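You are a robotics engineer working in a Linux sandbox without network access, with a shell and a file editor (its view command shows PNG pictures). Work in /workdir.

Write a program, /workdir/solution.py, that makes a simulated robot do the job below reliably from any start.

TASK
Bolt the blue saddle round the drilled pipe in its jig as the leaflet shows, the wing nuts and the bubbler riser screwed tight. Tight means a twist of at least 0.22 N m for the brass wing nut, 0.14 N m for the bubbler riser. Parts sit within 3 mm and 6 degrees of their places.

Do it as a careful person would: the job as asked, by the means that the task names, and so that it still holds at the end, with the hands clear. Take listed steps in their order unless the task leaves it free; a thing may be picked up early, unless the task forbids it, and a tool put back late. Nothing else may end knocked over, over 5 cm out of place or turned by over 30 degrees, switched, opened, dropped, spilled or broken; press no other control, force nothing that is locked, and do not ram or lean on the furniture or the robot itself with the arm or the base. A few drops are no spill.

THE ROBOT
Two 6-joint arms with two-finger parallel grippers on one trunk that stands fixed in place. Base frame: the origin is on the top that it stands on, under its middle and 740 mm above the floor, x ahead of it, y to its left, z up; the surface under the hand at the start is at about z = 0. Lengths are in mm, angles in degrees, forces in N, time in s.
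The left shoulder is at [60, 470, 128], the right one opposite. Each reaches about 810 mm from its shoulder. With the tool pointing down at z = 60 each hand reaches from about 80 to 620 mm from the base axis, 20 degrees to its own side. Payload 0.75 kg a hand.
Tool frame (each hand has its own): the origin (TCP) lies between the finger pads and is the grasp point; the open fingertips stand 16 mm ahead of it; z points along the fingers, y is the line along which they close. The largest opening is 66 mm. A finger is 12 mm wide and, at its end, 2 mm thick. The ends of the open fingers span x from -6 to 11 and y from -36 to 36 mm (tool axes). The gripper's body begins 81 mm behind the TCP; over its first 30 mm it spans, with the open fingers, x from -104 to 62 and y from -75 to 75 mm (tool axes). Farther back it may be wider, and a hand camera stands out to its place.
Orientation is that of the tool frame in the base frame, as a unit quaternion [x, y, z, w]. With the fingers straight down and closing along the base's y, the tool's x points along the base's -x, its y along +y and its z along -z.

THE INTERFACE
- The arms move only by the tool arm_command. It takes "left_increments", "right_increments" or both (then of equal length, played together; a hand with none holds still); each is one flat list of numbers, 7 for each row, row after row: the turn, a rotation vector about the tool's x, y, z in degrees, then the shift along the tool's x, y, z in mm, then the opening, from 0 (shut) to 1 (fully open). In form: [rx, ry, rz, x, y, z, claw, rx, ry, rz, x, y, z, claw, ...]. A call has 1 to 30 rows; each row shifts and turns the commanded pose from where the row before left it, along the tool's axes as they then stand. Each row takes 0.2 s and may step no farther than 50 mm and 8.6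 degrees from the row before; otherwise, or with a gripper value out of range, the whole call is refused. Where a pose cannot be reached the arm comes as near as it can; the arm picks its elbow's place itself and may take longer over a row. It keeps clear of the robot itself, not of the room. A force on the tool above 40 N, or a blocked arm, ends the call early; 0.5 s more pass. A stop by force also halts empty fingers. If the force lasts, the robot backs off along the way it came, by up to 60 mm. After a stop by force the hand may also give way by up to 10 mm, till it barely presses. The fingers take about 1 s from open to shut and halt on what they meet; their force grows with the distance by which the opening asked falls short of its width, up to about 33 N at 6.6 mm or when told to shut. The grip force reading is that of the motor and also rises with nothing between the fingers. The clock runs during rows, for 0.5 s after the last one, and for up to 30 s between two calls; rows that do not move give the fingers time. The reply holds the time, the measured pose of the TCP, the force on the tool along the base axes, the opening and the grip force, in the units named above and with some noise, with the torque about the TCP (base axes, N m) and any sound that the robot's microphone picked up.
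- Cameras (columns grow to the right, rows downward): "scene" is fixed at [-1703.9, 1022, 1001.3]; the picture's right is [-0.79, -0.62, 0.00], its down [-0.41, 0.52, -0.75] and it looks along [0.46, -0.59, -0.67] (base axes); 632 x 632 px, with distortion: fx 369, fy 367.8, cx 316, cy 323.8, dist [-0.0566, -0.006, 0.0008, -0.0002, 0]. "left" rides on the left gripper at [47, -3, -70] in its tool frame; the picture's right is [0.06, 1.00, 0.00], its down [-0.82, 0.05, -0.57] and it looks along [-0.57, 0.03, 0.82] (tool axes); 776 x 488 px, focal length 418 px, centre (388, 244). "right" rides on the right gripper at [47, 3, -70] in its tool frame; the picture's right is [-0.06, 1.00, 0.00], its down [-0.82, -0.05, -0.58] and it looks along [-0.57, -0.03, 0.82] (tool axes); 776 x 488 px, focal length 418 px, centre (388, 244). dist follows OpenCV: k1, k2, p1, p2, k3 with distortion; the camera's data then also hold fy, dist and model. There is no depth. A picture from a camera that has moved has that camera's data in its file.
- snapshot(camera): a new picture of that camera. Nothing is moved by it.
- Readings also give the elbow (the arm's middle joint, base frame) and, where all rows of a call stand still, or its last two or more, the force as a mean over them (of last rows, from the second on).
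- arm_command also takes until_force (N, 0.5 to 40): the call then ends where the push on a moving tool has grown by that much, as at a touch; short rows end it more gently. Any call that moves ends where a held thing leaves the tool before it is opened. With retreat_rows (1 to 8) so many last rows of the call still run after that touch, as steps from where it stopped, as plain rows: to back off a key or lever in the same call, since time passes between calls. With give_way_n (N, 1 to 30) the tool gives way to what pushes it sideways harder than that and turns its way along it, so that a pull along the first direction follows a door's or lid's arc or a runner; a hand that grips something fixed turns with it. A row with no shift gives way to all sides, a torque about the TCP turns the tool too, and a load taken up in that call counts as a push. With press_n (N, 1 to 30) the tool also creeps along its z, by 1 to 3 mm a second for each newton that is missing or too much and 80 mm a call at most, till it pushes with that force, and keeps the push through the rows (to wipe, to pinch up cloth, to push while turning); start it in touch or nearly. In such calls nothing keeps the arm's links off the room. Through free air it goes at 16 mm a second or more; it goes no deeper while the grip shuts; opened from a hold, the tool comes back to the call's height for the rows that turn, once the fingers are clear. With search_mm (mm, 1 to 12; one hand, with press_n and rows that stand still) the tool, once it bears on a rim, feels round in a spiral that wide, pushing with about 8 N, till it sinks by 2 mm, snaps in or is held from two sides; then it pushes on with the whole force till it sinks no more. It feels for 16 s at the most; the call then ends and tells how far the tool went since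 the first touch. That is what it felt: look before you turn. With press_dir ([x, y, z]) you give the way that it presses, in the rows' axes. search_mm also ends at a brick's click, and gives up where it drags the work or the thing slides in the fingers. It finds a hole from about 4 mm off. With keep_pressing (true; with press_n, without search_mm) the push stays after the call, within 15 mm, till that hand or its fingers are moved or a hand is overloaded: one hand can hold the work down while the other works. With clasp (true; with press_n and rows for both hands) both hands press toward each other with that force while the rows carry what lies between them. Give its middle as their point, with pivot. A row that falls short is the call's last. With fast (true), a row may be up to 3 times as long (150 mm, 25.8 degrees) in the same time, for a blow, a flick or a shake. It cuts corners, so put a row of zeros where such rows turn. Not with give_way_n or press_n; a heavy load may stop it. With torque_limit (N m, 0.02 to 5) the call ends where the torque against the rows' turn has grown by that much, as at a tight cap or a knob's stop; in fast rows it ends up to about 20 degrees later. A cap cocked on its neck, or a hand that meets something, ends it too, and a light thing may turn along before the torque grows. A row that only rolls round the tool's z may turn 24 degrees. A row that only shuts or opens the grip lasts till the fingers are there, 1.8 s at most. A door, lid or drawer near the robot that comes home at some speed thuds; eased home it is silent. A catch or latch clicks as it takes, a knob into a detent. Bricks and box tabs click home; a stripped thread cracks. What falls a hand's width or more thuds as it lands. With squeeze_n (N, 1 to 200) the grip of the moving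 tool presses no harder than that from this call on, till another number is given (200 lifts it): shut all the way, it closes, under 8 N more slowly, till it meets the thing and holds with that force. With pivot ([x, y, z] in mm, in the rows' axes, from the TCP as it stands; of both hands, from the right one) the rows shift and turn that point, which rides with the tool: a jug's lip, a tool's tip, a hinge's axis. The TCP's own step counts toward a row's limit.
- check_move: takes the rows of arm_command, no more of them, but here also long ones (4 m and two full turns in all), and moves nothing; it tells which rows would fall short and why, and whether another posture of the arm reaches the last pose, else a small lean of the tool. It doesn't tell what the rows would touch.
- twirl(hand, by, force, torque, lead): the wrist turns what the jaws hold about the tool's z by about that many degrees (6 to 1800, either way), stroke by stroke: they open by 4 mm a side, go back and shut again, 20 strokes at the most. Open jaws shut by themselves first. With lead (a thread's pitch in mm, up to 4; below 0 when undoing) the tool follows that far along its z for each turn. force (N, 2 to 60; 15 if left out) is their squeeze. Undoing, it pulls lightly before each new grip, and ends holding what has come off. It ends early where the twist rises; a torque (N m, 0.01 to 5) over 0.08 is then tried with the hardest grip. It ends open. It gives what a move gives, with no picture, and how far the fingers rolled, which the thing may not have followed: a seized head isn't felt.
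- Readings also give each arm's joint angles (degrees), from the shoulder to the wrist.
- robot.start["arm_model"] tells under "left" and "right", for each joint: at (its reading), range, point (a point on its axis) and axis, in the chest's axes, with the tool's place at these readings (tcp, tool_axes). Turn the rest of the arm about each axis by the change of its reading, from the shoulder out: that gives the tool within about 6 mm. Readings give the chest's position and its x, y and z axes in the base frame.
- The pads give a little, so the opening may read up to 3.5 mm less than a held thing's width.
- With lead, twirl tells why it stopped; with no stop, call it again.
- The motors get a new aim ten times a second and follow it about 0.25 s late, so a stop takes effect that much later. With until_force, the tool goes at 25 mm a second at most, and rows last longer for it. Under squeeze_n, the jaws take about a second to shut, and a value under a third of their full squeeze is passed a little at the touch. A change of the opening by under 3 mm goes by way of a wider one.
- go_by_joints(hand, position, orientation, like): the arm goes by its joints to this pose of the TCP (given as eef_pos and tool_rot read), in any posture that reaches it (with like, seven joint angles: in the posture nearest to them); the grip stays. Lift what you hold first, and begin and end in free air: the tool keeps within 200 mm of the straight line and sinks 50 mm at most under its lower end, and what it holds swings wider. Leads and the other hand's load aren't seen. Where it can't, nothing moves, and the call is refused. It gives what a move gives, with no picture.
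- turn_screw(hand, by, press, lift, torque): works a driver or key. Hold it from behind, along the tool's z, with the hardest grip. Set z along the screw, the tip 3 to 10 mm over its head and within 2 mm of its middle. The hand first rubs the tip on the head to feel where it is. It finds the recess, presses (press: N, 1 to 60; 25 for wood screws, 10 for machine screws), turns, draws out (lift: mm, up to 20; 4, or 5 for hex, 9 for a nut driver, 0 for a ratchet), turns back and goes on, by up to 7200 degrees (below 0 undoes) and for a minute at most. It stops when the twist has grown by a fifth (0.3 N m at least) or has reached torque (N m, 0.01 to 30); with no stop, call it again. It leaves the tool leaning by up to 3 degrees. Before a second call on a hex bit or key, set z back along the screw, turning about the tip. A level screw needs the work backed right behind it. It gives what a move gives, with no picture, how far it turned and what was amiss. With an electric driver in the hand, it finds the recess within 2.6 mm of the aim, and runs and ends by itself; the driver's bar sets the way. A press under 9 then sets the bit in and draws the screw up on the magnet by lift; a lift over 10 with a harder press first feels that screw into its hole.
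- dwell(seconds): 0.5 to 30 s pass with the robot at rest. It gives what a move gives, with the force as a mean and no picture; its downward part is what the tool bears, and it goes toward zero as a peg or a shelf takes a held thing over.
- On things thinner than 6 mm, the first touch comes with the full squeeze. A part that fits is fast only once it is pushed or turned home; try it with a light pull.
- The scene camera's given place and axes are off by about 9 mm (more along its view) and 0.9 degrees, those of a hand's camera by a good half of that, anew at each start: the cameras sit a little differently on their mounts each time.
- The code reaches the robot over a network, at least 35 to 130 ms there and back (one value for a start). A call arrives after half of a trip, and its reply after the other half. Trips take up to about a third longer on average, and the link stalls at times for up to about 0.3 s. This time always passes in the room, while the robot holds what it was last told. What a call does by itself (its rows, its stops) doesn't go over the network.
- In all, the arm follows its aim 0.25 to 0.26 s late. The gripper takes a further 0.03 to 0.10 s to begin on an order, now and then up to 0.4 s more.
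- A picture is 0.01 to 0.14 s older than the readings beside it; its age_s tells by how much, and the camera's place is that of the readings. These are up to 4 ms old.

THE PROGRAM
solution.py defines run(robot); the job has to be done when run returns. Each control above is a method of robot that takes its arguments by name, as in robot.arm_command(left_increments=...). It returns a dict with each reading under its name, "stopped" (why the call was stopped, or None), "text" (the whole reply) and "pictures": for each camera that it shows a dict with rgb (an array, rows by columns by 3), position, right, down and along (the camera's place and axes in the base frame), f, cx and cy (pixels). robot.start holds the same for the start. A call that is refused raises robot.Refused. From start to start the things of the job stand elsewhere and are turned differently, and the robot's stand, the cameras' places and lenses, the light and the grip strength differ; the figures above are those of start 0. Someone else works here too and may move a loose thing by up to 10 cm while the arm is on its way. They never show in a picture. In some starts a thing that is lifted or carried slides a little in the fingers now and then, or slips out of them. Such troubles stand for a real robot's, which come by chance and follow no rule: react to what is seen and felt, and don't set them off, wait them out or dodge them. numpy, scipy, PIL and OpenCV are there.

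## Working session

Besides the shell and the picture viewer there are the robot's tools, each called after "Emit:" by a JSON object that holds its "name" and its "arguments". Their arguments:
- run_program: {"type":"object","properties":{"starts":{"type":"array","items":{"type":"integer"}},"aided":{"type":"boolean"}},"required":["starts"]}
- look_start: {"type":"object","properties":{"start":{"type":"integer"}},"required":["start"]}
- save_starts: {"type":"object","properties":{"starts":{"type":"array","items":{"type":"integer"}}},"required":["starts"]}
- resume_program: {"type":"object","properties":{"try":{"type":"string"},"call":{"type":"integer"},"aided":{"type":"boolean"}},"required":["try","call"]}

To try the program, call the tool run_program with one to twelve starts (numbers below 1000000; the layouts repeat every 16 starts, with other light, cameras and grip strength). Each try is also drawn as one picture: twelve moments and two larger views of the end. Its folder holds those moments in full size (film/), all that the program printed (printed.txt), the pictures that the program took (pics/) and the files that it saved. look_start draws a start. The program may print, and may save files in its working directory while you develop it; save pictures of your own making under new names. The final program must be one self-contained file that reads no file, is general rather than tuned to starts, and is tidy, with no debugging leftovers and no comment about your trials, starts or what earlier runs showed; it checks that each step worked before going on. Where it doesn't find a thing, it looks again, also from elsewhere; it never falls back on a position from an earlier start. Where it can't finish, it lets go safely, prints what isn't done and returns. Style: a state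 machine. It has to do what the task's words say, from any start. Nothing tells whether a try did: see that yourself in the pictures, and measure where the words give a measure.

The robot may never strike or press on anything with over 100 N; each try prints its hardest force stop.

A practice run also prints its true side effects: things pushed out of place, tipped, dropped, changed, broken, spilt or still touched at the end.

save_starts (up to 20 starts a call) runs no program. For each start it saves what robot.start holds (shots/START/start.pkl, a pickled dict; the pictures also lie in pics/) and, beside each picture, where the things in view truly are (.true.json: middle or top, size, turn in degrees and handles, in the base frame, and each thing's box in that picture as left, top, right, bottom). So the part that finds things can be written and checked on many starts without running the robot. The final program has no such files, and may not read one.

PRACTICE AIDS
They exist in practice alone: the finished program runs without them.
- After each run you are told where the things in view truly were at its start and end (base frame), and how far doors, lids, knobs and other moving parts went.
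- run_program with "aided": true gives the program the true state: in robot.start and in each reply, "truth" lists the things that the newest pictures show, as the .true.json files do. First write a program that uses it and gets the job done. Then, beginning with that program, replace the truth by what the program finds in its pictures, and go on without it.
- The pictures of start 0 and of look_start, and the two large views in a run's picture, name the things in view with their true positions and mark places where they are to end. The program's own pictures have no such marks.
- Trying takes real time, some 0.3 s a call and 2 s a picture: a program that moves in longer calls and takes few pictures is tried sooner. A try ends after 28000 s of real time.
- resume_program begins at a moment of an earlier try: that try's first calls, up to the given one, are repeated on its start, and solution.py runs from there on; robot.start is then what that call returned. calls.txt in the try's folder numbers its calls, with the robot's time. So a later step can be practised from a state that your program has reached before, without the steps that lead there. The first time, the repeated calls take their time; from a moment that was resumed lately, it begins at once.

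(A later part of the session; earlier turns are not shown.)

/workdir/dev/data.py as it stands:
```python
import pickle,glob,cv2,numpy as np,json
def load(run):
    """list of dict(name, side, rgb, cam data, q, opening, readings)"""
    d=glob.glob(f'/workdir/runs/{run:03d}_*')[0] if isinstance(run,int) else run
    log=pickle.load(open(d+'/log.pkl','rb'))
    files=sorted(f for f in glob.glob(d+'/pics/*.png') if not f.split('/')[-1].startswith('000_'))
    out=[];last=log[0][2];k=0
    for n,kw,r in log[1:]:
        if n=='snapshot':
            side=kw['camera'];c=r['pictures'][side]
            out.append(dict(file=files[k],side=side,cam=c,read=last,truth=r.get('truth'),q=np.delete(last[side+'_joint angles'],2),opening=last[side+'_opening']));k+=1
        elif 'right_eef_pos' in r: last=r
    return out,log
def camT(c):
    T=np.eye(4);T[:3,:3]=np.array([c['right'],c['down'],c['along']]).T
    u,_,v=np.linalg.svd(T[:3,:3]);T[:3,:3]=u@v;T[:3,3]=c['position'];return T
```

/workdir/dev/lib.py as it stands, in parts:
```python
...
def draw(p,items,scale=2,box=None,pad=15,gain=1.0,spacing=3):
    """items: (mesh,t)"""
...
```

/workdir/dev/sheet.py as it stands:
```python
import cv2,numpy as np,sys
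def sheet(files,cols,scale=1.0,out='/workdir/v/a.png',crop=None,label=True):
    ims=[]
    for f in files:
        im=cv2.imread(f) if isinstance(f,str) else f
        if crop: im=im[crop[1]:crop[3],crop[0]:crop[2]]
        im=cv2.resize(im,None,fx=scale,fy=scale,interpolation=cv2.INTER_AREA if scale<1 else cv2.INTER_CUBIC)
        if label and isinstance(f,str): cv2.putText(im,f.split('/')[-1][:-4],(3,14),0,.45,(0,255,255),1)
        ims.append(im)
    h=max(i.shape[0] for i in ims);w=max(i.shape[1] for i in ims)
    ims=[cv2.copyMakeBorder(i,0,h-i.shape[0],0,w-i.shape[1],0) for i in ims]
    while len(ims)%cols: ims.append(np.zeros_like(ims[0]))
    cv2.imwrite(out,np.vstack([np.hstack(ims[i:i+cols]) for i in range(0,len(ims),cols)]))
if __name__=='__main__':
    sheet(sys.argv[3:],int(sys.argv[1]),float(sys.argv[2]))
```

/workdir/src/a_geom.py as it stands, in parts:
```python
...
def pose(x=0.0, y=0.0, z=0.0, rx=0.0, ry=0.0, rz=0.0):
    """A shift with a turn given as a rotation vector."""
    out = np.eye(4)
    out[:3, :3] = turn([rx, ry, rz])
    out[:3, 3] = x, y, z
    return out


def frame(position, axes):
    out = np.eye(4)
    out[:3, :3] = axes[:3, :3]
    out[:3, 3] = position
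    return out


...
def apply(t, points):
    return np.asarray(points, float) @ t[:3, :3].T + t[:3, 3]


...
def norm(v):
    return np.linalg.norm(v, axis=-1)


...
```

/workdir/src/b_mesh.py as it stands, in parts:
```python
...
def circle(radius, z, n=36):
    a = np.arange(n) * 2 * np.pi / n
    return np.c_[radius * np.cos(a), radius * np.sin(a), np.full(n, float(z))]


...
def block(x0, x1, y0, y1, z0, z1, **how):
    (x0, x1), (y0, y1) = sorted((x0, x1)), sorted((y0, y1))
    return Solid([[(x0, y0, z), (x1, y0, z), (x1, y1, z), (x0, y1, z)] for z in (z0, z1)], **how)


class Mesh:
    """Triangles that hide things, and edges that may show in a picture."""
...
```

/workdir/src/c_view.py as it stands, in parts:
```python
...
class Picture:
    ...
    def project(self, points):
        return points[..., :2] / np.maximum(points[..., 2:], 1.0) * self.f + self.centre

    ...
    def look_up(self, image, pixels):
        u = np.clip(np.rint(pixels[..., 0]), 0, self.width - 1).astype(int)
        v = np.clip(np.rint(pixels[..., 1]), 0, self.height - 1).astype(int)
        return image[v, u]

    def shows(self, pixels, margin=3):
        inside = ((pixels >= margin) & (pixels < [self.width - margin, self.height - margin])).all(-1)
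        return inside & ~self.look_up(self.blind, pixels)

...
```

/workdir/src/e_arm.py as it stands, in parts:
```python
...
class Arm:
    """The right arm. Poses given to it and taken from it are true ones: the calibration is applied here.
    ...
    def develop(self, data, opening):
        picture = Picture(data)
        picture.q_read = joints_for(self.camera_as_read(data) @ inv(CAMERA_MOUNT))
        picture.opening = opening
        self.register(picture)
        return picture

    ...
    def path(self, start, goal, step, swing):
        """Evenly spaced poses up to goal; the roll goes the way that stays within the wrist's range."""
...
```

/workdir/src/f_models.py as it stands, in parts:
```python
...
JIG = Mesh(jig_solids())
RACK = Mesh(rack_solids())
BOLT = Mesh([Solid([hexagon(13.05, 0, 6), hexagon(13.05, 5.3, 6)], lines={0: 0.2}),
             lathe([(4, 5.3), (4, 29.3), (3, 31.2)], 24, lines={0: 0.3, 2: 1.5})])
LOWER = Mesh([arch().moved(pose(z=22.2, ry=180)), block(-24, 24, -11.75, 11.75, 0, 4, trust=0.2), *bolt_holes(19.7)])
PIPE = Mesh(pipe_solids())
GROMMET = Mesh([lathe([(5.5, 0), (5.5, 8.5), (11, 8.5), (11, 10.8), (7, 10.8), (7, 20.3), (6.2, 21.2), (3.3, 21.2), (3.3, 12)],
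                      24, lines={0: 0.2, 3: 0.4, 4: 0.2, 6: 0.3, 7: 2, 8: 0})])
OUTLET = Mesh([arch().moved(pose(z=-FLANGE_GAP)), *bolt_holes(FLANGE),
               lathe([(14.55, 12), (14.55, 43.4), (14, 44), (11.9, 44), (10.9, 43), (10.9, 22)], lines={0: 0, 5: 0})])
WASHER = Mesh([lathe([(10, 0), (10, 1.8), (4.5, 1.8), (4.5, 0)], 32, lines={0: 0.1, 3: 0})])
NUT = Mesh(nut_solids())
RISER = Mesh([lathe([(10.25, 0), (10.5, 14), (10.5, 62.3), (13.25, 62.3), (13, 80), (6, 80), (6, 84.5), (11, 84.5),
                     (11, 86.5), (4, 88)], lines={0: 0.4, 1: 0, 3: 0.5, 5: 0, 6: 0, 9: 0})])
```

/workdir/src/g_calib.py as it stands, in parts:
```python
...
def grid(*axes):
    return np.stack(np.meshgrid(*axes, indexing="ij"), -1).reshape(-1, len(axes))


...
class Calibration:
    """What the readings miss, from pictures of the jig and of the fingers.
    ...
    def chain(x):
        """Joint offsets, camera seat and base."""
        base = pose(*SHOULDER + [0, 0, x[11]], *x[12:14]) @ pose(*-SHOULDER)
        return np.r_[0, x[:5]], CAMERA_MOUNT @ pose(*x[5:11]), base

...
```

View /workdir/v/a.png

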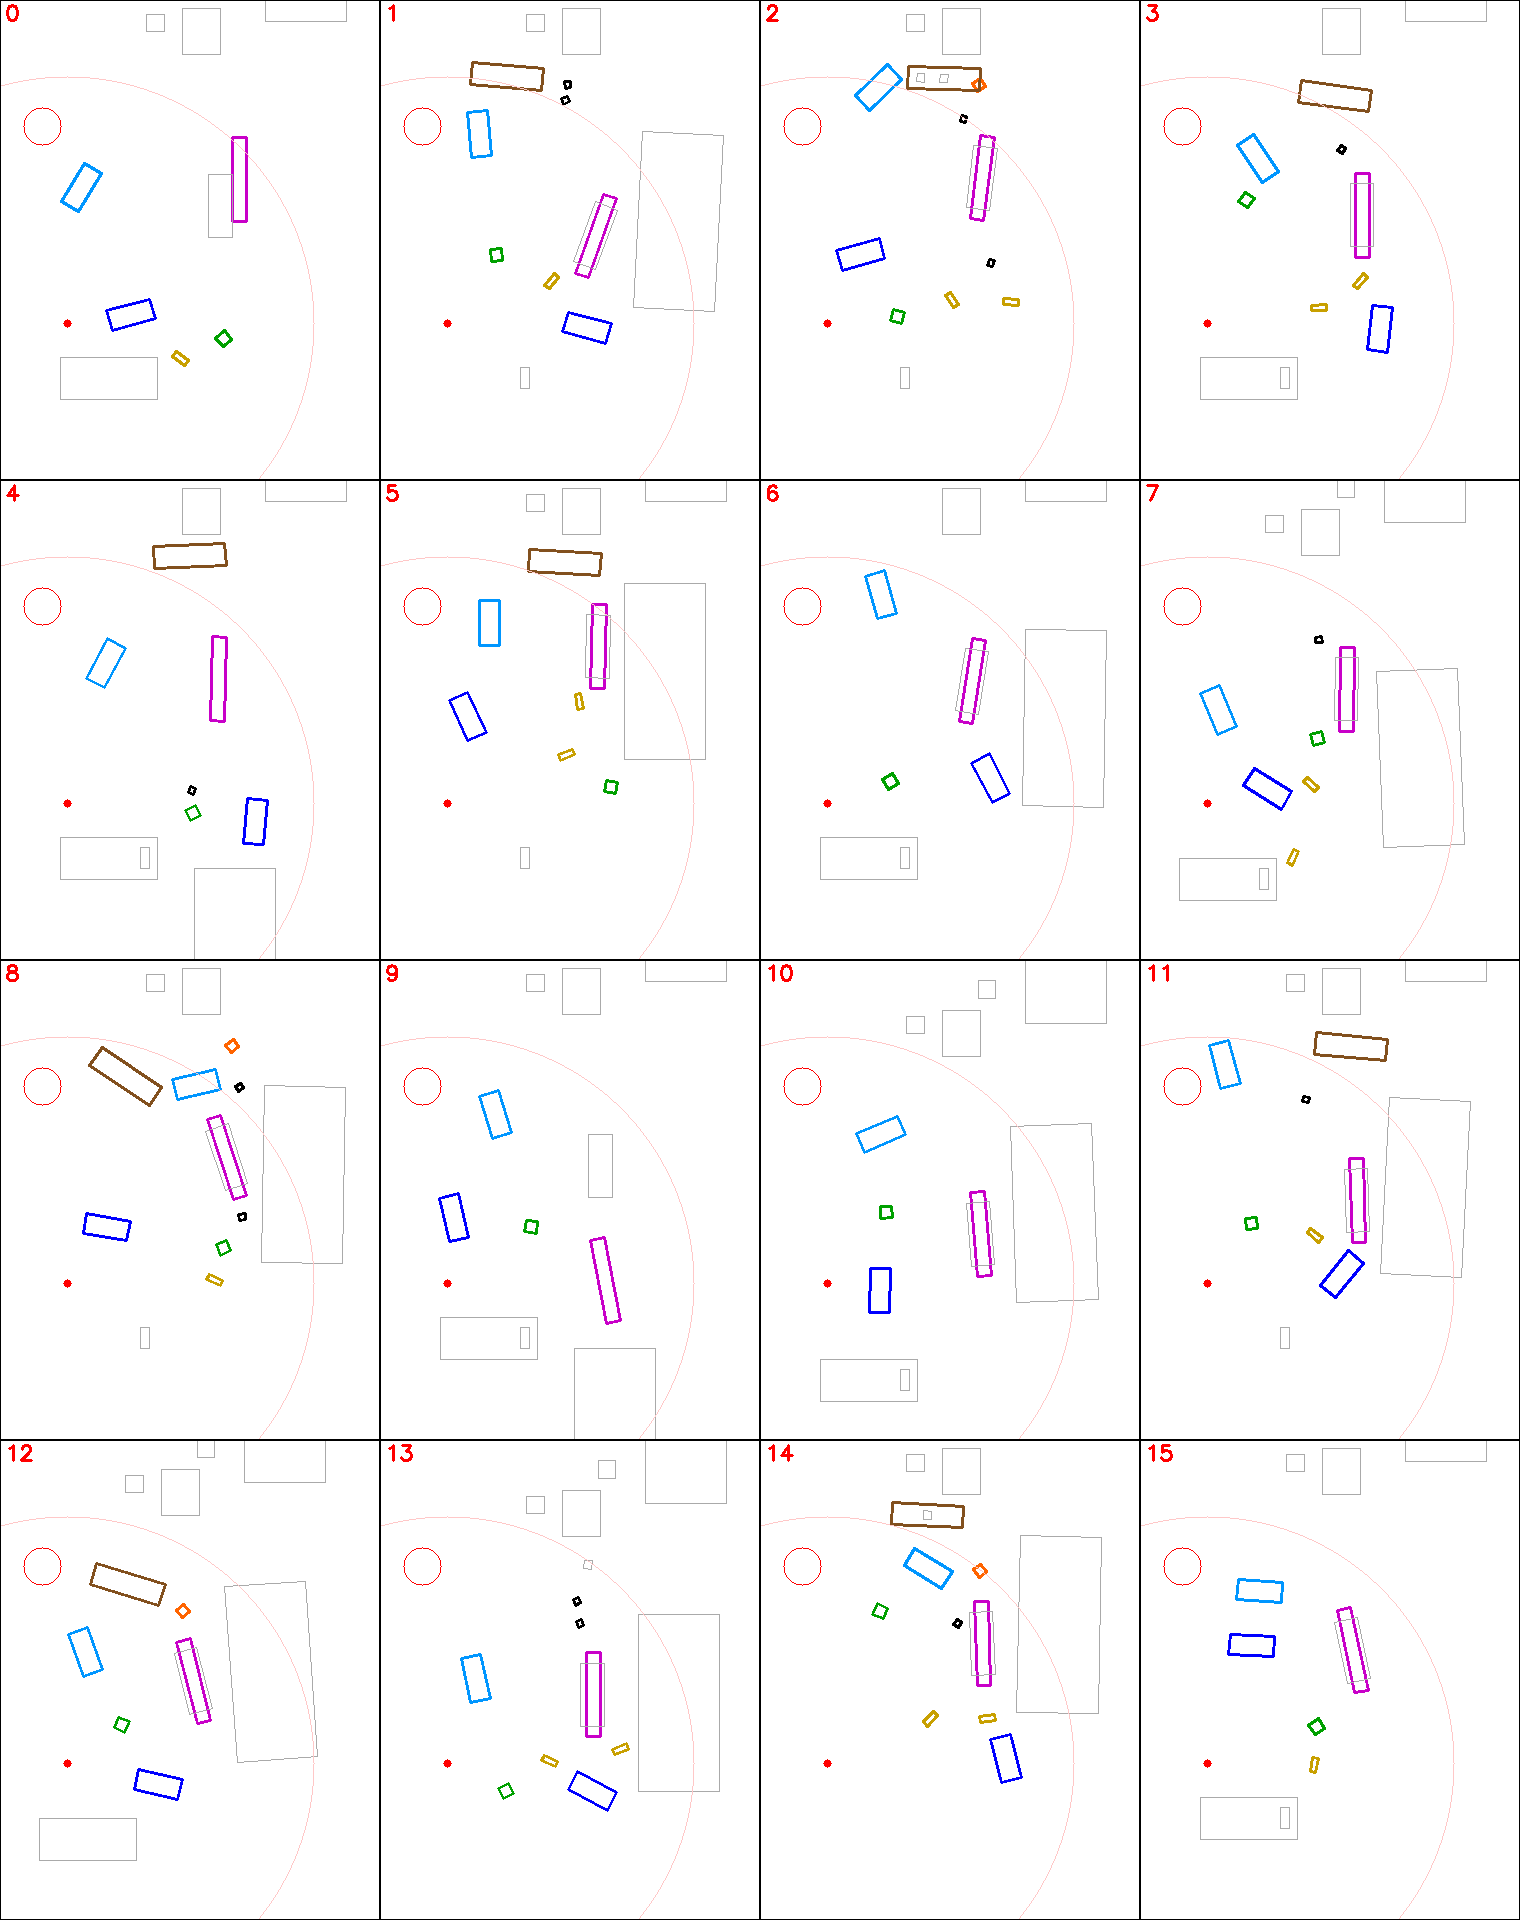

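```bash
cd /workdir; python3 - <<'E'
import sys; sys.path.insert(0,'dev')
from lib import *
V,L=load('runs/009_start5')
T={}
for n,k,r in L:
    for o in r.get('truth') or []: T[(o['name'],*np.round(o['centre'][:2],-1))]=o
for o in T.values(): print(o)
sheet([V[i]['file'] for i in (0,3,4,6)],2,1.0)
E
```

```text
{'name': 'lower saddle half', 'centre': [160.0, -40.0, 10.0], 'size': [48.0, 106.0, 20.0], 'yaw': 0.0, 'tilt': 0, 'foot_top_z': [0.0, 20.0]}
{'name': 'drilled pipe', 'centre': [420.0, -96.0, 25.0], 'size': [200.0, 33.0, 33.0], 'yaw': -91.0, 'tilt': 4, 'foot_top_z': [7.0, 42.0]}
{'name': 'saddle outlet', 'centre': [109.0, -263.0, 22.0], 'size': [48.0, 106.0, 44.0], 'yaw': 24.0, 'tilt': 0, 'foot_top_z': [0.0, 44.0]}
{'name': 'brass wing nut', 'centre': [374.0, -227.0, 12.0], 'size': [35.0, 14.0, 23.0], 'yaw': 98.0, 'tilt': 0, 'foot_top_z': [0.0, 23.0]}
{'name': 'brass wing nut', 'centre': [344.0, -354.0, 12.0], 'size': [35.0, 14.0, 23.0], 'yaw': -157.0, 'tilt': 0, 'foot_top_z': [0.0, 23.0]}
{'name': 'bubbler riser', 'centre': [450.0, -431.0, 44.0], 'size': [27.0, 27.0, 88.0], 'yaw': 168.0, 'tilt': 0, 'foot_top_z': [0.0, 88.0]}
{'name': 'torn diaphragm', 'centre': [440.0, 330.0, 16.0], 'size': [41.0, 41.0, 32.0], 'yaw': -90.0, 'tilt': 0, 'foot_top_z': [0.0, 32.0]}
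{'name': 'green valve bonnet', 'centre': [350.0, 650.0, 29.0], 'size': [48.0, 48.0, 57.0], 'yaw': -90.0, 'tilt': 0, 'foot_top_z': [0.0, 57.0]}
{'name': 'valve leaflet', 'centre': [629.0, 460.0, 133.0], 'size': [420.0, 193.0, 265.0], 'yaw': -90.0, 'tilt': 0, 'foot_top_z': [0.0, 265.0]}
{'name': 'tray', 'centre': [380.0, 225.0, 12.0], 'size': [110.0, 90.0, 24.0], 'yaw': -90.0, 'tilt': 0, 'foot_top_z': [0.0, 24.0]}
{'name': 'new diaphragm', 'centre': [270.0, 245.0, 16.0], 'size': [41.0, 41.0, 32.0], 'yaw': -90.0, 'tilt': 0, 'foot_top_z': [0.0, 32.0]}
{'name': 'saddle leaflet', 'centre': [578.0, -156.0, 133.0], 'size': [420.0, 193.0, 265.0], 'yaw': -90.0, 'tilt': 0, 'foot_top_z': [0.0, 265.0]}
{'name': 'pipe rest', 'centre': [419.0, -96.0, 11.0], 'size': [150.0, 56.0, 21.0], 'yaw': -91.0, 'tilt': 0, 'foot_top_z': [0.0, 21.0]}
{'name': 'washer board', 'centre': [340.0, 104.0, 8.0], 'size': [52.0, 170.0, 16.0], 'yaw': -93.0, 'tilt': 0, 'foot_top_z': [0.0, 16.0]}
{'name': 'test gauge', 'centre': [245.0, -600.0, 44.0], 'size': [51.0, 22.0, 73.0], 'yaw': -90.0, 'tilt': 0, 'foot_top_z': [8.0, 81.0]}
{'name': 'pump parts board', 'centre': [160.0, -600.0, 10.0], 'size': [100.0, 230.0, 20.0], 'yaw': -90.0, 'tilt': 0, 'foot_top_z': [0.0, 20.0]}
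{'name': 'orange grommet', 'centre': [437.0, 110.0, 10.0], 'size': [22.0, 22.0, 21.0], 'yaw': -111.0, 'tilt': 54, 'foot_top_z': [-8.0, 29.0]}
{'name': 'saddle bolt', 'centre': [291.0, 44.0, 15.0], 'size': [13.0, 15.0, 31.0], 'yaw': 32.0, 'tilt': 0, 'foot_top_z': [0.0, 31.0]}
{'name': 'saddle washer', 'centre': [285.0, 107.0, 17.0], 'size': [20.0, 19.0, 2.0], 'yaw': -93.0, 'tilt': 0, 'foot_top_z': [16.0, 18.0]}
{'name': 'saddle bolt', 'centre': [180.0, -181.0, 15.0], 'size': [13.0, 15.0, 31.0], 'yaw': -105.0, 'tilt': 0, 'foot_top_z': [0.0, 31.0]}
{'name': 'saddle washer', 'centre': [340.0, 104.0, 17.0], 'size': [20.0, 19.0, 2.0], 'yaw': -93.0, 'tilt': 0, 'foot_top_z': [16.0, 18.0]}
{'name': 'pump leaflet', 'centre': [459.0, -835.0, 133.0], 'size': [420.0, 193.0, 265.0], 'yaw': -90.0, 'tilt': 0, 'foot_top_z': [0.0, 265.0]}
{'name': 'pump block', 'centre': [211.0, -835.0, 60.0], 'size': [224.0, 114.0, 119.0], 'yaw': -90.0, 'tilt': 0, 'foot_top_z': [0.0, 119.0]}
{'name': 'check spring', 'centre': [185.0, -573.0, 17.0], 'size': [13.0, 13.0, 18.0], 'yaw': -90.0, 'tilt': 0, 'foot_top_z': [8.0, 26.0]}
{'name': 'check spring', 'centre': [185.0, -627.0, 17.0], 'size': [13.0, 13.0, 18.0], 'yaw': -90.0, 'tilt': 0, 'foot_top_z': [8.0, 26.0]}
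```

View /workdir/v/a.png

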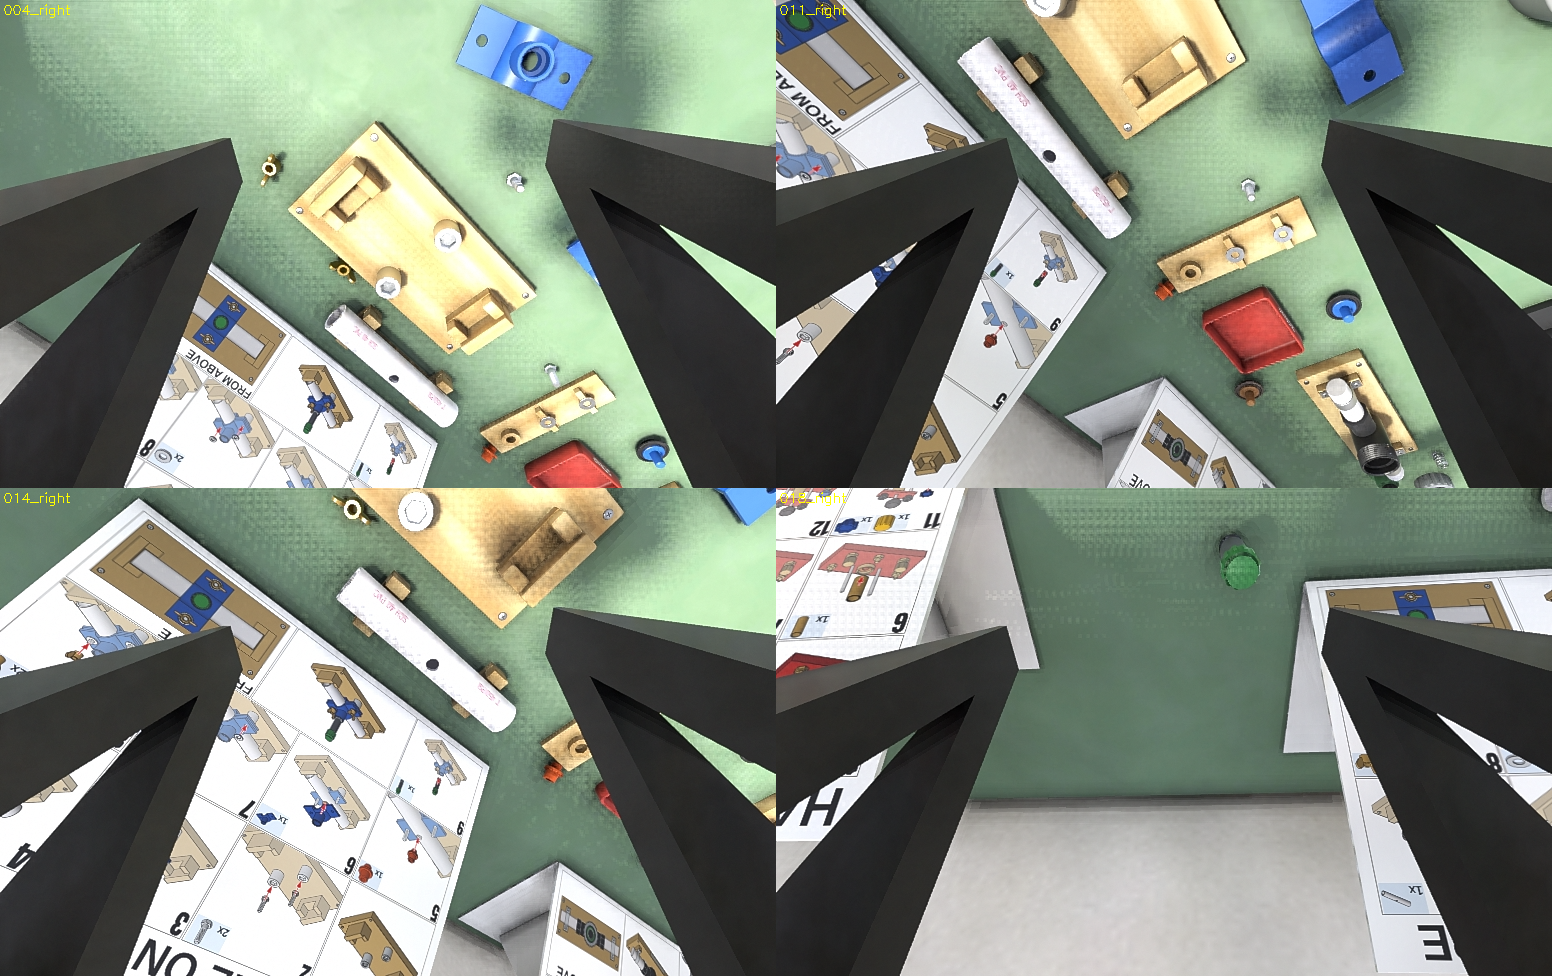

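```bash
cd /workdir; python3 - <<'E'
import sys; sys.path.insert(0,'dev')
from lib import *
for s in (0,2,5,13):
    V,L=load(f'runs/009_start{s}')
    seen=[]
    for i,(n,k,r) in enumerate(L):
        for o in r.get('truth') or []:
            if 'grommet' in o['name'] or 'washer board' in o['name']:
                key=(o['name'][:8],o['centre'],o['yaw'],o['tilt'])
                if key not in seen: seen.append(key);print(s,i,key)
for s in range(16):
    for f in glob.glob(f'/workdir/shots/{s}/pics/*.true.json'):
        for o in json.load(open(f))['things']:
            if 'grommet' in o['name'] or (o['tilt']>0 and 'pipe' not in o['name']): print('shot',s,o)
E
ls runs/009_start5; cat runs/009_start5/printed.txt | head
```

```text
0 6 ('orange g', [149.0, 135.0, 11.0], -19.0, 0)
0 8 ('washer b', [376.0, 119.0, 8.0], -91.0, 0)
2 0 ('orange g', [422.0, 98.0, 19.0], -56.0, 0)
2 0 ('washer b', [338.0, 113.0, 8.0], -92.0, 0)
5 0 ('washer b', [340.0, 104.0, 8.0], -93.0, 0)
5 4 ('orange g', [437.0, 110.0, 10.0], -111.0, 54)
13 6 ('orange g', [151.0, 109.0, 11.0], 84.0, 0)
13 7 ('washer b', [449.0, -1.0, 8.0], -94.0, 0)
shot 2 {'name': 'orange grommet', 'centre': [422.0, 98.0, 19.0], 'size': [22.0, 22.0, 21.0], 'yaw': -56.0, 'tilt': 0, 'foot_top_z': [8.0, 29.0]}
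shot 2 {'name': 'orange grommet', 'centre': [422.0, 98.0, 19.0], 'size': [22.0, 22.0, 21.0], 'yaw': -56.0, 'tilt': 0, 'foot_top_z': [8.0, 29.0]}
shot 2 {'name': 'orange grommet', 'centre': [422.0, 98.0, 19.0], 'size': [22.0, 22.0, 21.0], 'yaw': -56.0, 'tilt': 0, 'foot_top_z': [8.0, 29.0], 'box': [490, 218, 512, 245]}
shot 8 {'name': 'orange grommet', 'centre': [453.0, 95.0, 11.0], 'size': [22.0, 22.0, 21.0], 'yaw': -142.0, 'tilt': 0, 'foot_top_z': [0.0, 21.0]}
shot 8 {'name': 'orange grommet', 'centre': [453.0, 95.0, 11.0], 'size': [22.0, 22.0, 21.0], 'yaw': -142.0, 'tilt': 0, 'foot_top_z': [0.0, 21.0], 'box': [760, 158, 776, 179]}
shot 8 {'name': 'orange grommet', 'centre': [453.0, 95.0, 11.0], 'size': [22.0, 22.0, 21.0], 'yaw': -142.0, 'tilt': 0, 'foot_top_z': [0.0, 21.0], 'box': [447, 256, 472, 280]}
shot 12 {'name': 'orange grommet', 'centre': [335.0, -108.0, 11.0], 'size': [22.0, 22.0, 21.0], 'yaw': 40.0, 'tilt': 0, 'foot_top_z': [0.0, 21.0]}
shot 12 {'name': 'orange grommet', 'centre': [335.0, -108.0, 11.0], 'size': [22.0, 22.0, 21.0], 'yaw': 40.0, 'tilt': 0, 'foot_top_z': [0.0, 21.0], 'box': [703, 55, 737, 84]}
shot 12 {'name': 'orange grommet', 'centre': [335.0, -108.0, 11.0], 'size': [22.0, 22.0, 21.0], 'yaw': 40.0, 'tilt': 0, 'foot_top_z': [0.0, 21.0]}
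shot 14 {'name': 'orange grommet', 'centre': [424.0, -11.0, 11.0], 'size': [22.0, 22.0, 21.0], 'yaw': -52.0, 'tilt': 0, 'foot_top_z': [0.0, 21.0]}
shot 14 {'name': 'orange grommet', 'centre': [424.0, -11.0, 11.0], 'size': [22.0, 22.0, 21.0], 'yaw': -52.0, 'tilt': 0, 'foot_top_z': [0.0, 21.0]}
shot 14 {'name': 'orange grommet', 'centre': [424.0, -11.0, 11.0], 'size': [22.0, 22.0, 21.0], 'yaw': -52.0, 'tilt': 0, 'foot_top_z': [0.0, 21.0], 'box': [360, 208, 387, 234]}
cal.pkl
calls.txt
film
film.png
log.pkl
out.txt
pics
printed.txt
solution.py
.
.
```

```bash
cd /workdir; cat dev/t10.py | head -12; cat >> dev/lib.py <<'E'
def offline(run,x=None):
    """registered pictures of a run, the calibration and all truth seen"""
    V,L=load(run)
    if x is None: x=pickle.load(open(run+'/cal.pkl','rb'))
    A=Arm.__new__(Arm);A.offsets,A.mount,A.base=Calibration.chain(x);C=Calibration(A);C.x=x
    P=[A.develop(dict(v['cam'],rgb=cv2.imread(v['file'])[...,::-1]),v['opening']) for v in V if v['side']=='right']
    T={}
    for n,k,r in L:
        for o in r.get('truth') or []: T.setdefault((o['name'],*np.round(o['centre'][:2],-1)),o)
    return A,C,P,list(T.values())
E
cat > dev/d1.py <<'E'
from lib import *
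ims=[]
for s in (0,2,5,13):
    A,C,P,T=offline(f'runs/009_start{s}')
    g=grid(np.arange(0,620,1.5),np.arange(-680,220,1.5),[10]);st=[]
    for p in P:
        c=apply(p.view,g);px=p.project(c);ok=p.shows(px)&(c[:,2]>0)&(norm(c)<600)
        st.append(np.where(ok[:,None],p.look_up(p.smooth,px),np.nan))
    st=np.array(st);m=np.nan_to_num(np.nanmedian(st,0)).reshape(414,600,3)
    ims.append(m[::-1,::-1,::-1].astype(np.uint8))
    print((~np.isnan(st[...,0])).sum(0).reshape(414,600)[::40,::40][::-1,::-1]) if s==5 else 0
sheet(ims,2,1.25)
E
python3 dev/d1.py 2>&1 | grep -v Warn
```

```text
from lib import *
class FakeArm(Arm):
    def __init__(s): s.offsets,s.mount,s.base=np.zeros(6),CAMERA_MOUNT,np.eye(4)
def getpic(A,v):
    d=dict(v['cam']);d['rgb']=cv2.imread(v['file'])[...,::-1]
    return A.develop(d,v['opening'])
if __name__=='__main__':
    V,log=load(8);A=FakeArm()
    P=[getpic(A,v) for v in V[:10]]
    for p in P: A.register(p,25)
    place,s=spot_jig(P[0]);C=Calibration(A,place)
    for p in P:
  st=np.array(st);m=np.nan_to_num(np.nanmedian(st,0)).reshape(414,600,3)
[[ 1  3  2  4  3  4  6  5  3  5  5  4  4  4  1]
 [ 2  3  4  3  5  6  7  5  5  5  5  5  5  3  1]
 [ 3  3  4  6  7  7  9  8  7  4  4  6  5  2  2]
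 [ 4  5  4  7  7  9  8  7  7  5  3  5  5  3  2]
 [ 3  4  7  8 11 10  9  5  7  7  4  5  5  3  2]
 [ 4  4  7  7  9 10  9  6  7  7  5  5  4  3  2]
 [ 3  5  8  8  8  7  8  6  5  5  4  4  4  2  1]
 [ 2  3  4  4  6  6  4  7  3  2  1  1  1  1  1]
 [ 2  3  4  5  4  3  2  4  4  1  1  1  0  0  0]
 [ 2  3  4  4  2  2  3  3  3  1  1  1  0  0  0]
 [ 0  2  3  3  3  3  3  2  1  1  1  0  0  0  0]]
```

View /workdir/v/a.png

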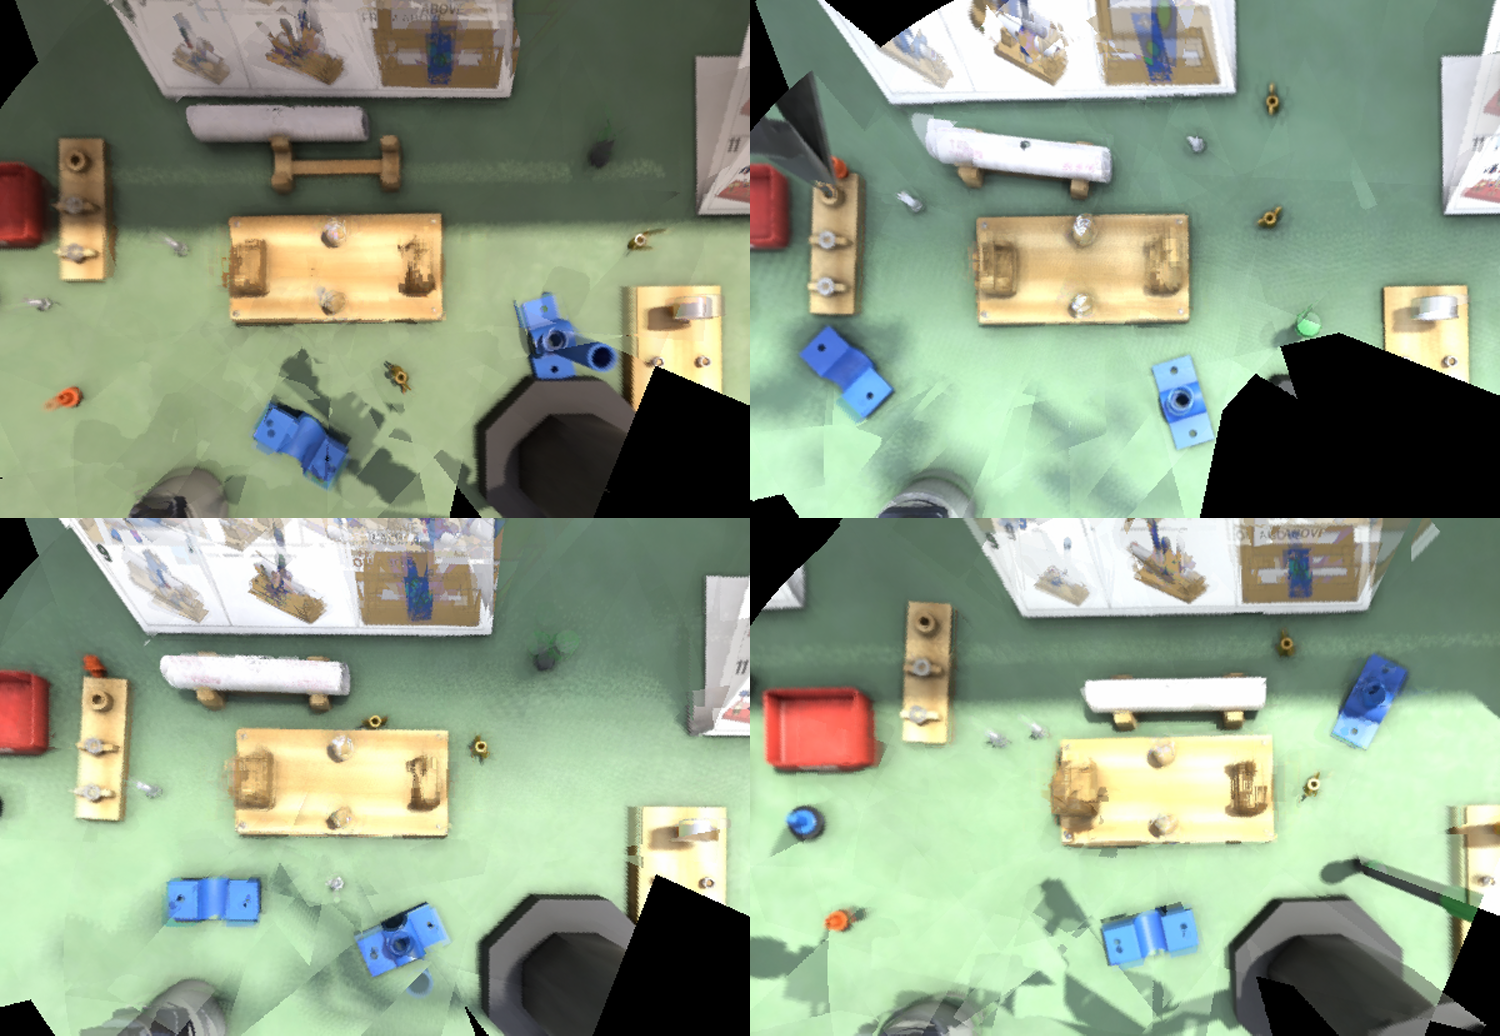

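```bash
cd /workdir; cat > dev/d2.py <<'E'
from lib import *
K={'saddle bolt':(BOLT,30),'lower saddle half':(LOWER,0),'drilled pipe':(PIPE,0),'orange grommet':(GROMMET,0),'saddle outlet':(OUTLET,0),'brass wing nut':(NUT,0),'bubbler riser':(RISER,0),'washer board':(RACK,0),'saddle washer':(WASHER,0)}
im=np.full((900,1400,3),255,np.uint8)
cols={'saddle bolt':(0,0,0),'lower saddle half':(255,0,0),'drilled pipe':(200,0,200),'orange grommet':(0,0,255),'saddle outlet':(255,0,0),'brass wing nut':(0,170,230),'bubbler riser':(0,150,0),'washer board':(30,70,120),'saddle washer':(120,120,120),'mat':(150,220,100)}
for k,s in enumerate((0,2,5,13)):
    A,C,P,T=offline(f'runs/009_start{s}')
    def plot(rgb,c):
        l=np.log(rgb+20);a=l[:,0]-l[:,1];b=l[:,2]-l[:,1]
        for x,y in zip(a,b): cv2.circle(im,(int(k%2*700+300+x*280),int(k//2*450+230-y*280)),1,c,-1)
    for p in P:
        px=np.random.rand(400,2)*[776,488];c=p.look_up(p.smooth,px)[p.shows(px)];plot(c[(c[:,1]>c[:,0]+4)&(c[:,1]>c[:,2]+4)],cols['mat'])
    for o in T:
        if o['name'] not in K or o['tilt']>10: continue
        m,dy=K[o['name']];t=pose(*o['centre'][:2],o['centre'][2] if 'pipe' in o['name'] else o['foot_top_z'][0],rz=o['yaw']+dy)
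        for p in P:
            c=apply(p.view@t,m.points)
            if c[:,2].min()<30 or not p.shows(p.project(c)).all(): continue
            mask=np.zeros(p.blind.shape,np.uint8)
            for q in m.quads: cv2.fillConvexPoly(mask,np.rint(p.project(c[q])).astype(np.int32),1)
            v=p.smooth[cv2.erode(mask,np.ones((3,3)))>0]
            if len(v): plot(v[np.random.randint(len(v),size=60)],cols[o['name']])
    for g in np.arange(-1,1.01,.25):
        cv2.line(im,(int(k%2*700+300+g*280),k//2*450),(int(k%2*700+300+g*280),k//2*450+450),(200,200,200) if g else (0,0,0),1)
        if abs(g)<.8: cv2.line(im,(k%2*700,int(k//2*450+230-g*280)),(k%2*700+700,int(k//2*450+230-g*280)),(200,200,200) if g else (0,0,0),1)
cv2.imwrite('v/a.png',im)
E
python3 dev/d2.py
```

```text
(no output)
```

View /workdir/v/a.png

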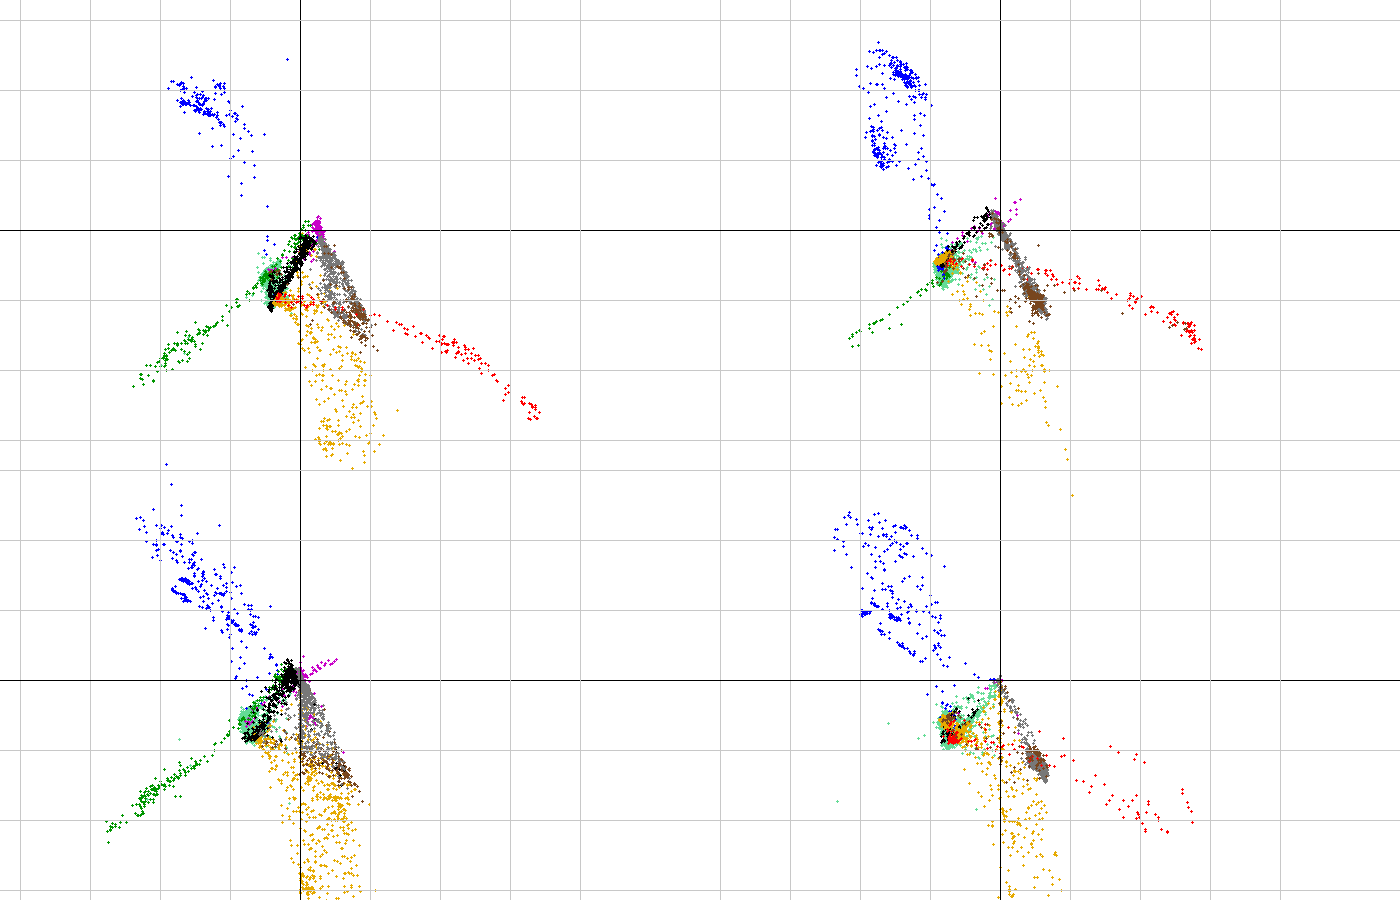

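```bash
cd /workdir; cat > dev/d3.py <<'E'
from lib import *
K={'saddle bolt':(BOLT,30),'lower saddle half':(LOWER,0),'drilled pipe':(PIPE,0),'orange grommet':(GROMMET,0),'saddle outlet':(OUTLET,0),'brass wing nut':(NUT,0),'bubbler riser':(RISER,0),'washer board':(RACK,0),'saddle washer':(WASHER,0)}
ims=[]
for s,idx in ((2,(0,8)),(13,(0,3))):
    A,C,P,T=offline(f'runs/009_start{s}')
    for o in T:
        if o['name'] in K: print(s,o['name'],o['centre'],o['yaw'])
    items=[(JIG,C.jig)]+[(K[o['name']][0],pose(*o['centre'][:2],o['centre'][2] if 'pipe' in o['name'] else o['foot_top_z'][0],rz=o['yaw']+K[o['name']][1])) for o in T if o['name'] in K]
    for i in idx: ims.append(draw(P[i],[(m,P[i].view@t) for m,t in items],1))
sheet(ims,2,1)
E
python3 dev/d3.py
```

```text
2 lower saddle half [182.0, 92.0, 10.0] 134.0
2 drilled pipe [429.0, -124.0, 25.0] -97.0
2 orange grommet [422.0, 98.0, 19.0] -56.0
2 saddle outlet [140.0, -306.0, 22.0] 106.0
2 saddle bolt [384.0, 16.0, 15.0] -9.0
2 saddle washer [283.0, 115.0, 17.0] -92.0
2 saddle bolt [450.0, -326.0, 15.0] 166.0
2 saddle washer [338.0, 113.0, 17.0] -92.0
2 brass wing nut [498.0, -419.0, 12.0] -3.0
2 brass wing nut [358.0, -414.0, 12.0] 123.0
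2 bubbler riser [228.0, -453.0, 44.0] -104.0
2 washer board [338.0, 113.0, 8.0] -92.0
13 lower saddle half [128.0, -268.0, 10.0] -168.0
13 drilled pipe [408.0, -306.0, 25.0] -90.0
13 saddle outlet [406.0, -535.0, 22.0] -118.0
13 saddle bolt [376.0, -136.0, 15.0] -160.0
13 saddle washer [395.0, 3.0, 17.0] -94.0
13 saddle bolt [369.0, -84.0, 15.0] -154.0
13 brass wing nut [304.0, -465.0, 12.0] -24.0
13 brass wing nut [473.0, -436.0, 12.0] -158.0
13 bubbler riser [200.0, -535.0, 44.0] 116.0
13 saddle washer [449.0, -1.0, 17.0] -94.0
13 orange grommet [151.0, 109.0, 11.0] 84.0
13 washer board [449.0, -1.0, 8.0] -94.0
```

View /workdir/v/a.png

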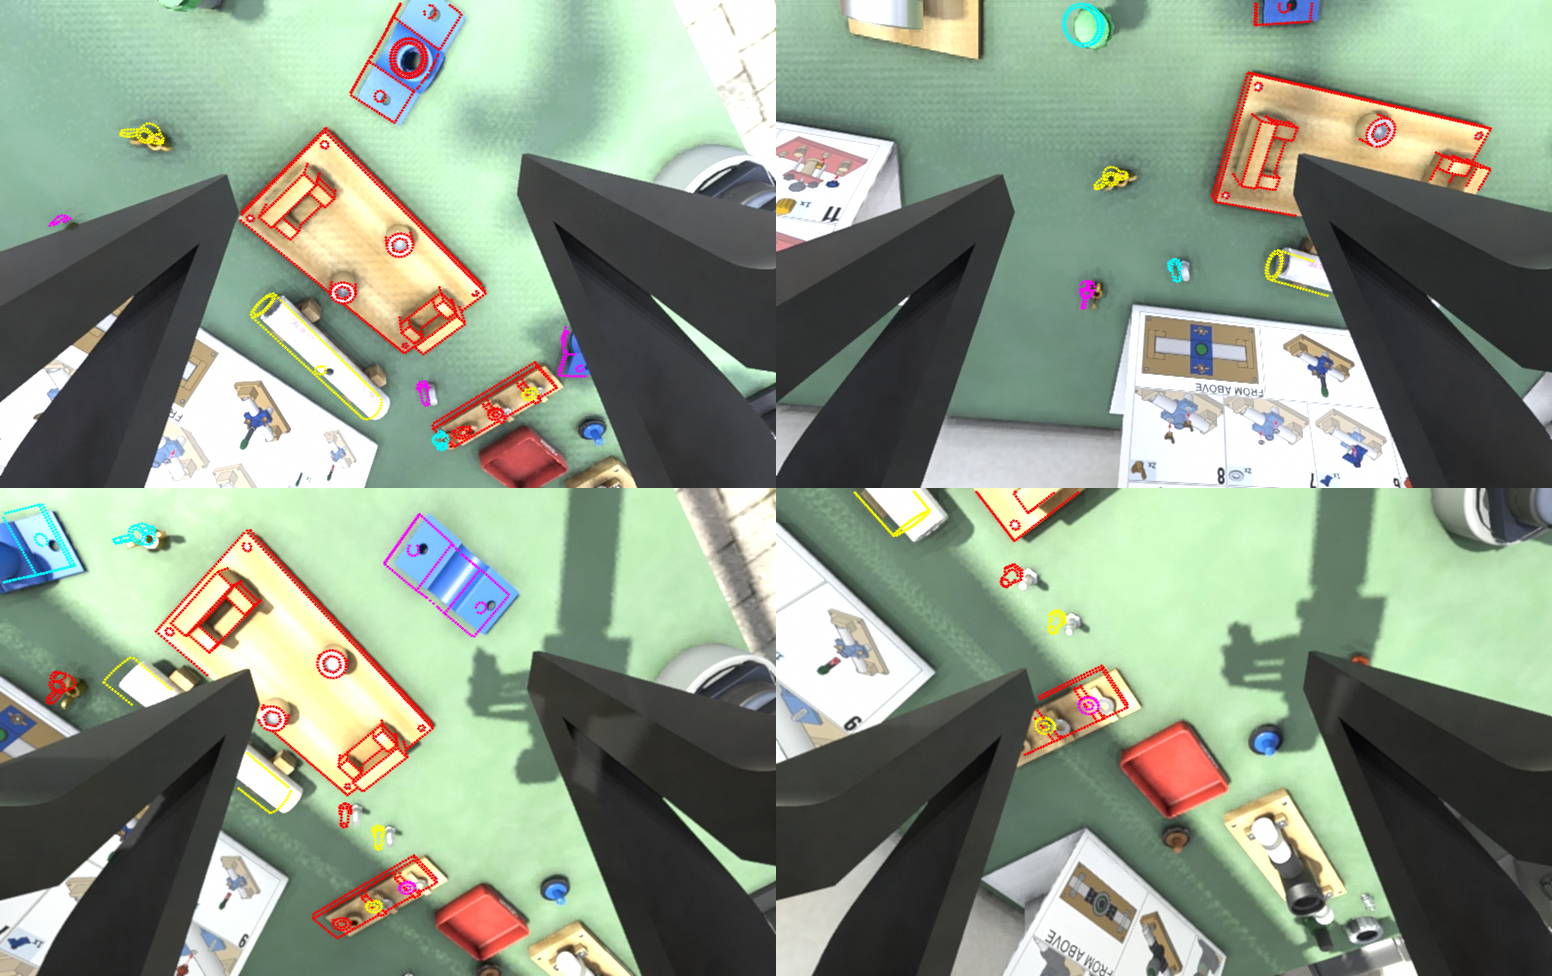

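```bash
cd /workdir
cat > dev/d4.py <<'E'
from lib import *
A,C,P,T=offline('runs/009_start0')
for o in T:
    if o['name'] in('pipe rest','saddle leaflet'): print(o)
def rest(p):
    s=[block(-p['bx'],p['bx'],-p['by'],p['by'],0,p['bz'],lines={0:0.2})]
    for a in (-1,1):
        s+=[block(a*p['x0'],a*p['x1'],-p['y0'],p['y0'],0,p['z0'],trust=.5,lines={0:0.2})]
        for b in (-1,1): s+=[block(a*p['x0'],a*p['x1'],b*p['y0'],b*p['y1'],0,p['z1'],lines={0:0.2})]
    return Mesh(s)
p0=dict(bx=55,by=6,bz=6,x0=54,x1=70,y0=13,y1=28,z0=8,z1=21)
o=[o for o in T if o['name']=='pipe rest'][0];t=pose(*o['centre'][:2],0,rz=o['yaw'])
ims=[]
for p in P:
    c=apply(p.view@t,[[-70,0,0],[70,0,0]])
    if p.shows(p.project(c)).all() and c[:,2].min()>0: ims.append(draw(p,[(rest(p0),p.view@t)],3,'auto',20,1.6,6))
sheet(ims[:6],3,1)
E
python3 dev/d4.py
```

```text
{'name': 'pipe rest', 'centre': [425.0, -190.0, 11.0], 'size': [150.0, 56.0, 21.0], 'yaw': -90.0, 'tilt': 0, 'foot_top_z': [0.0, 21.0]}
{'name': 'saddle leaflet', 'centre': [607.0, -192.0, 133.0], 'size': [420.0, 193.0, 265.0], 'yaw': -91.0, 'tilt': 0, 'foot_top_z': [0.0, 265.0]}
```

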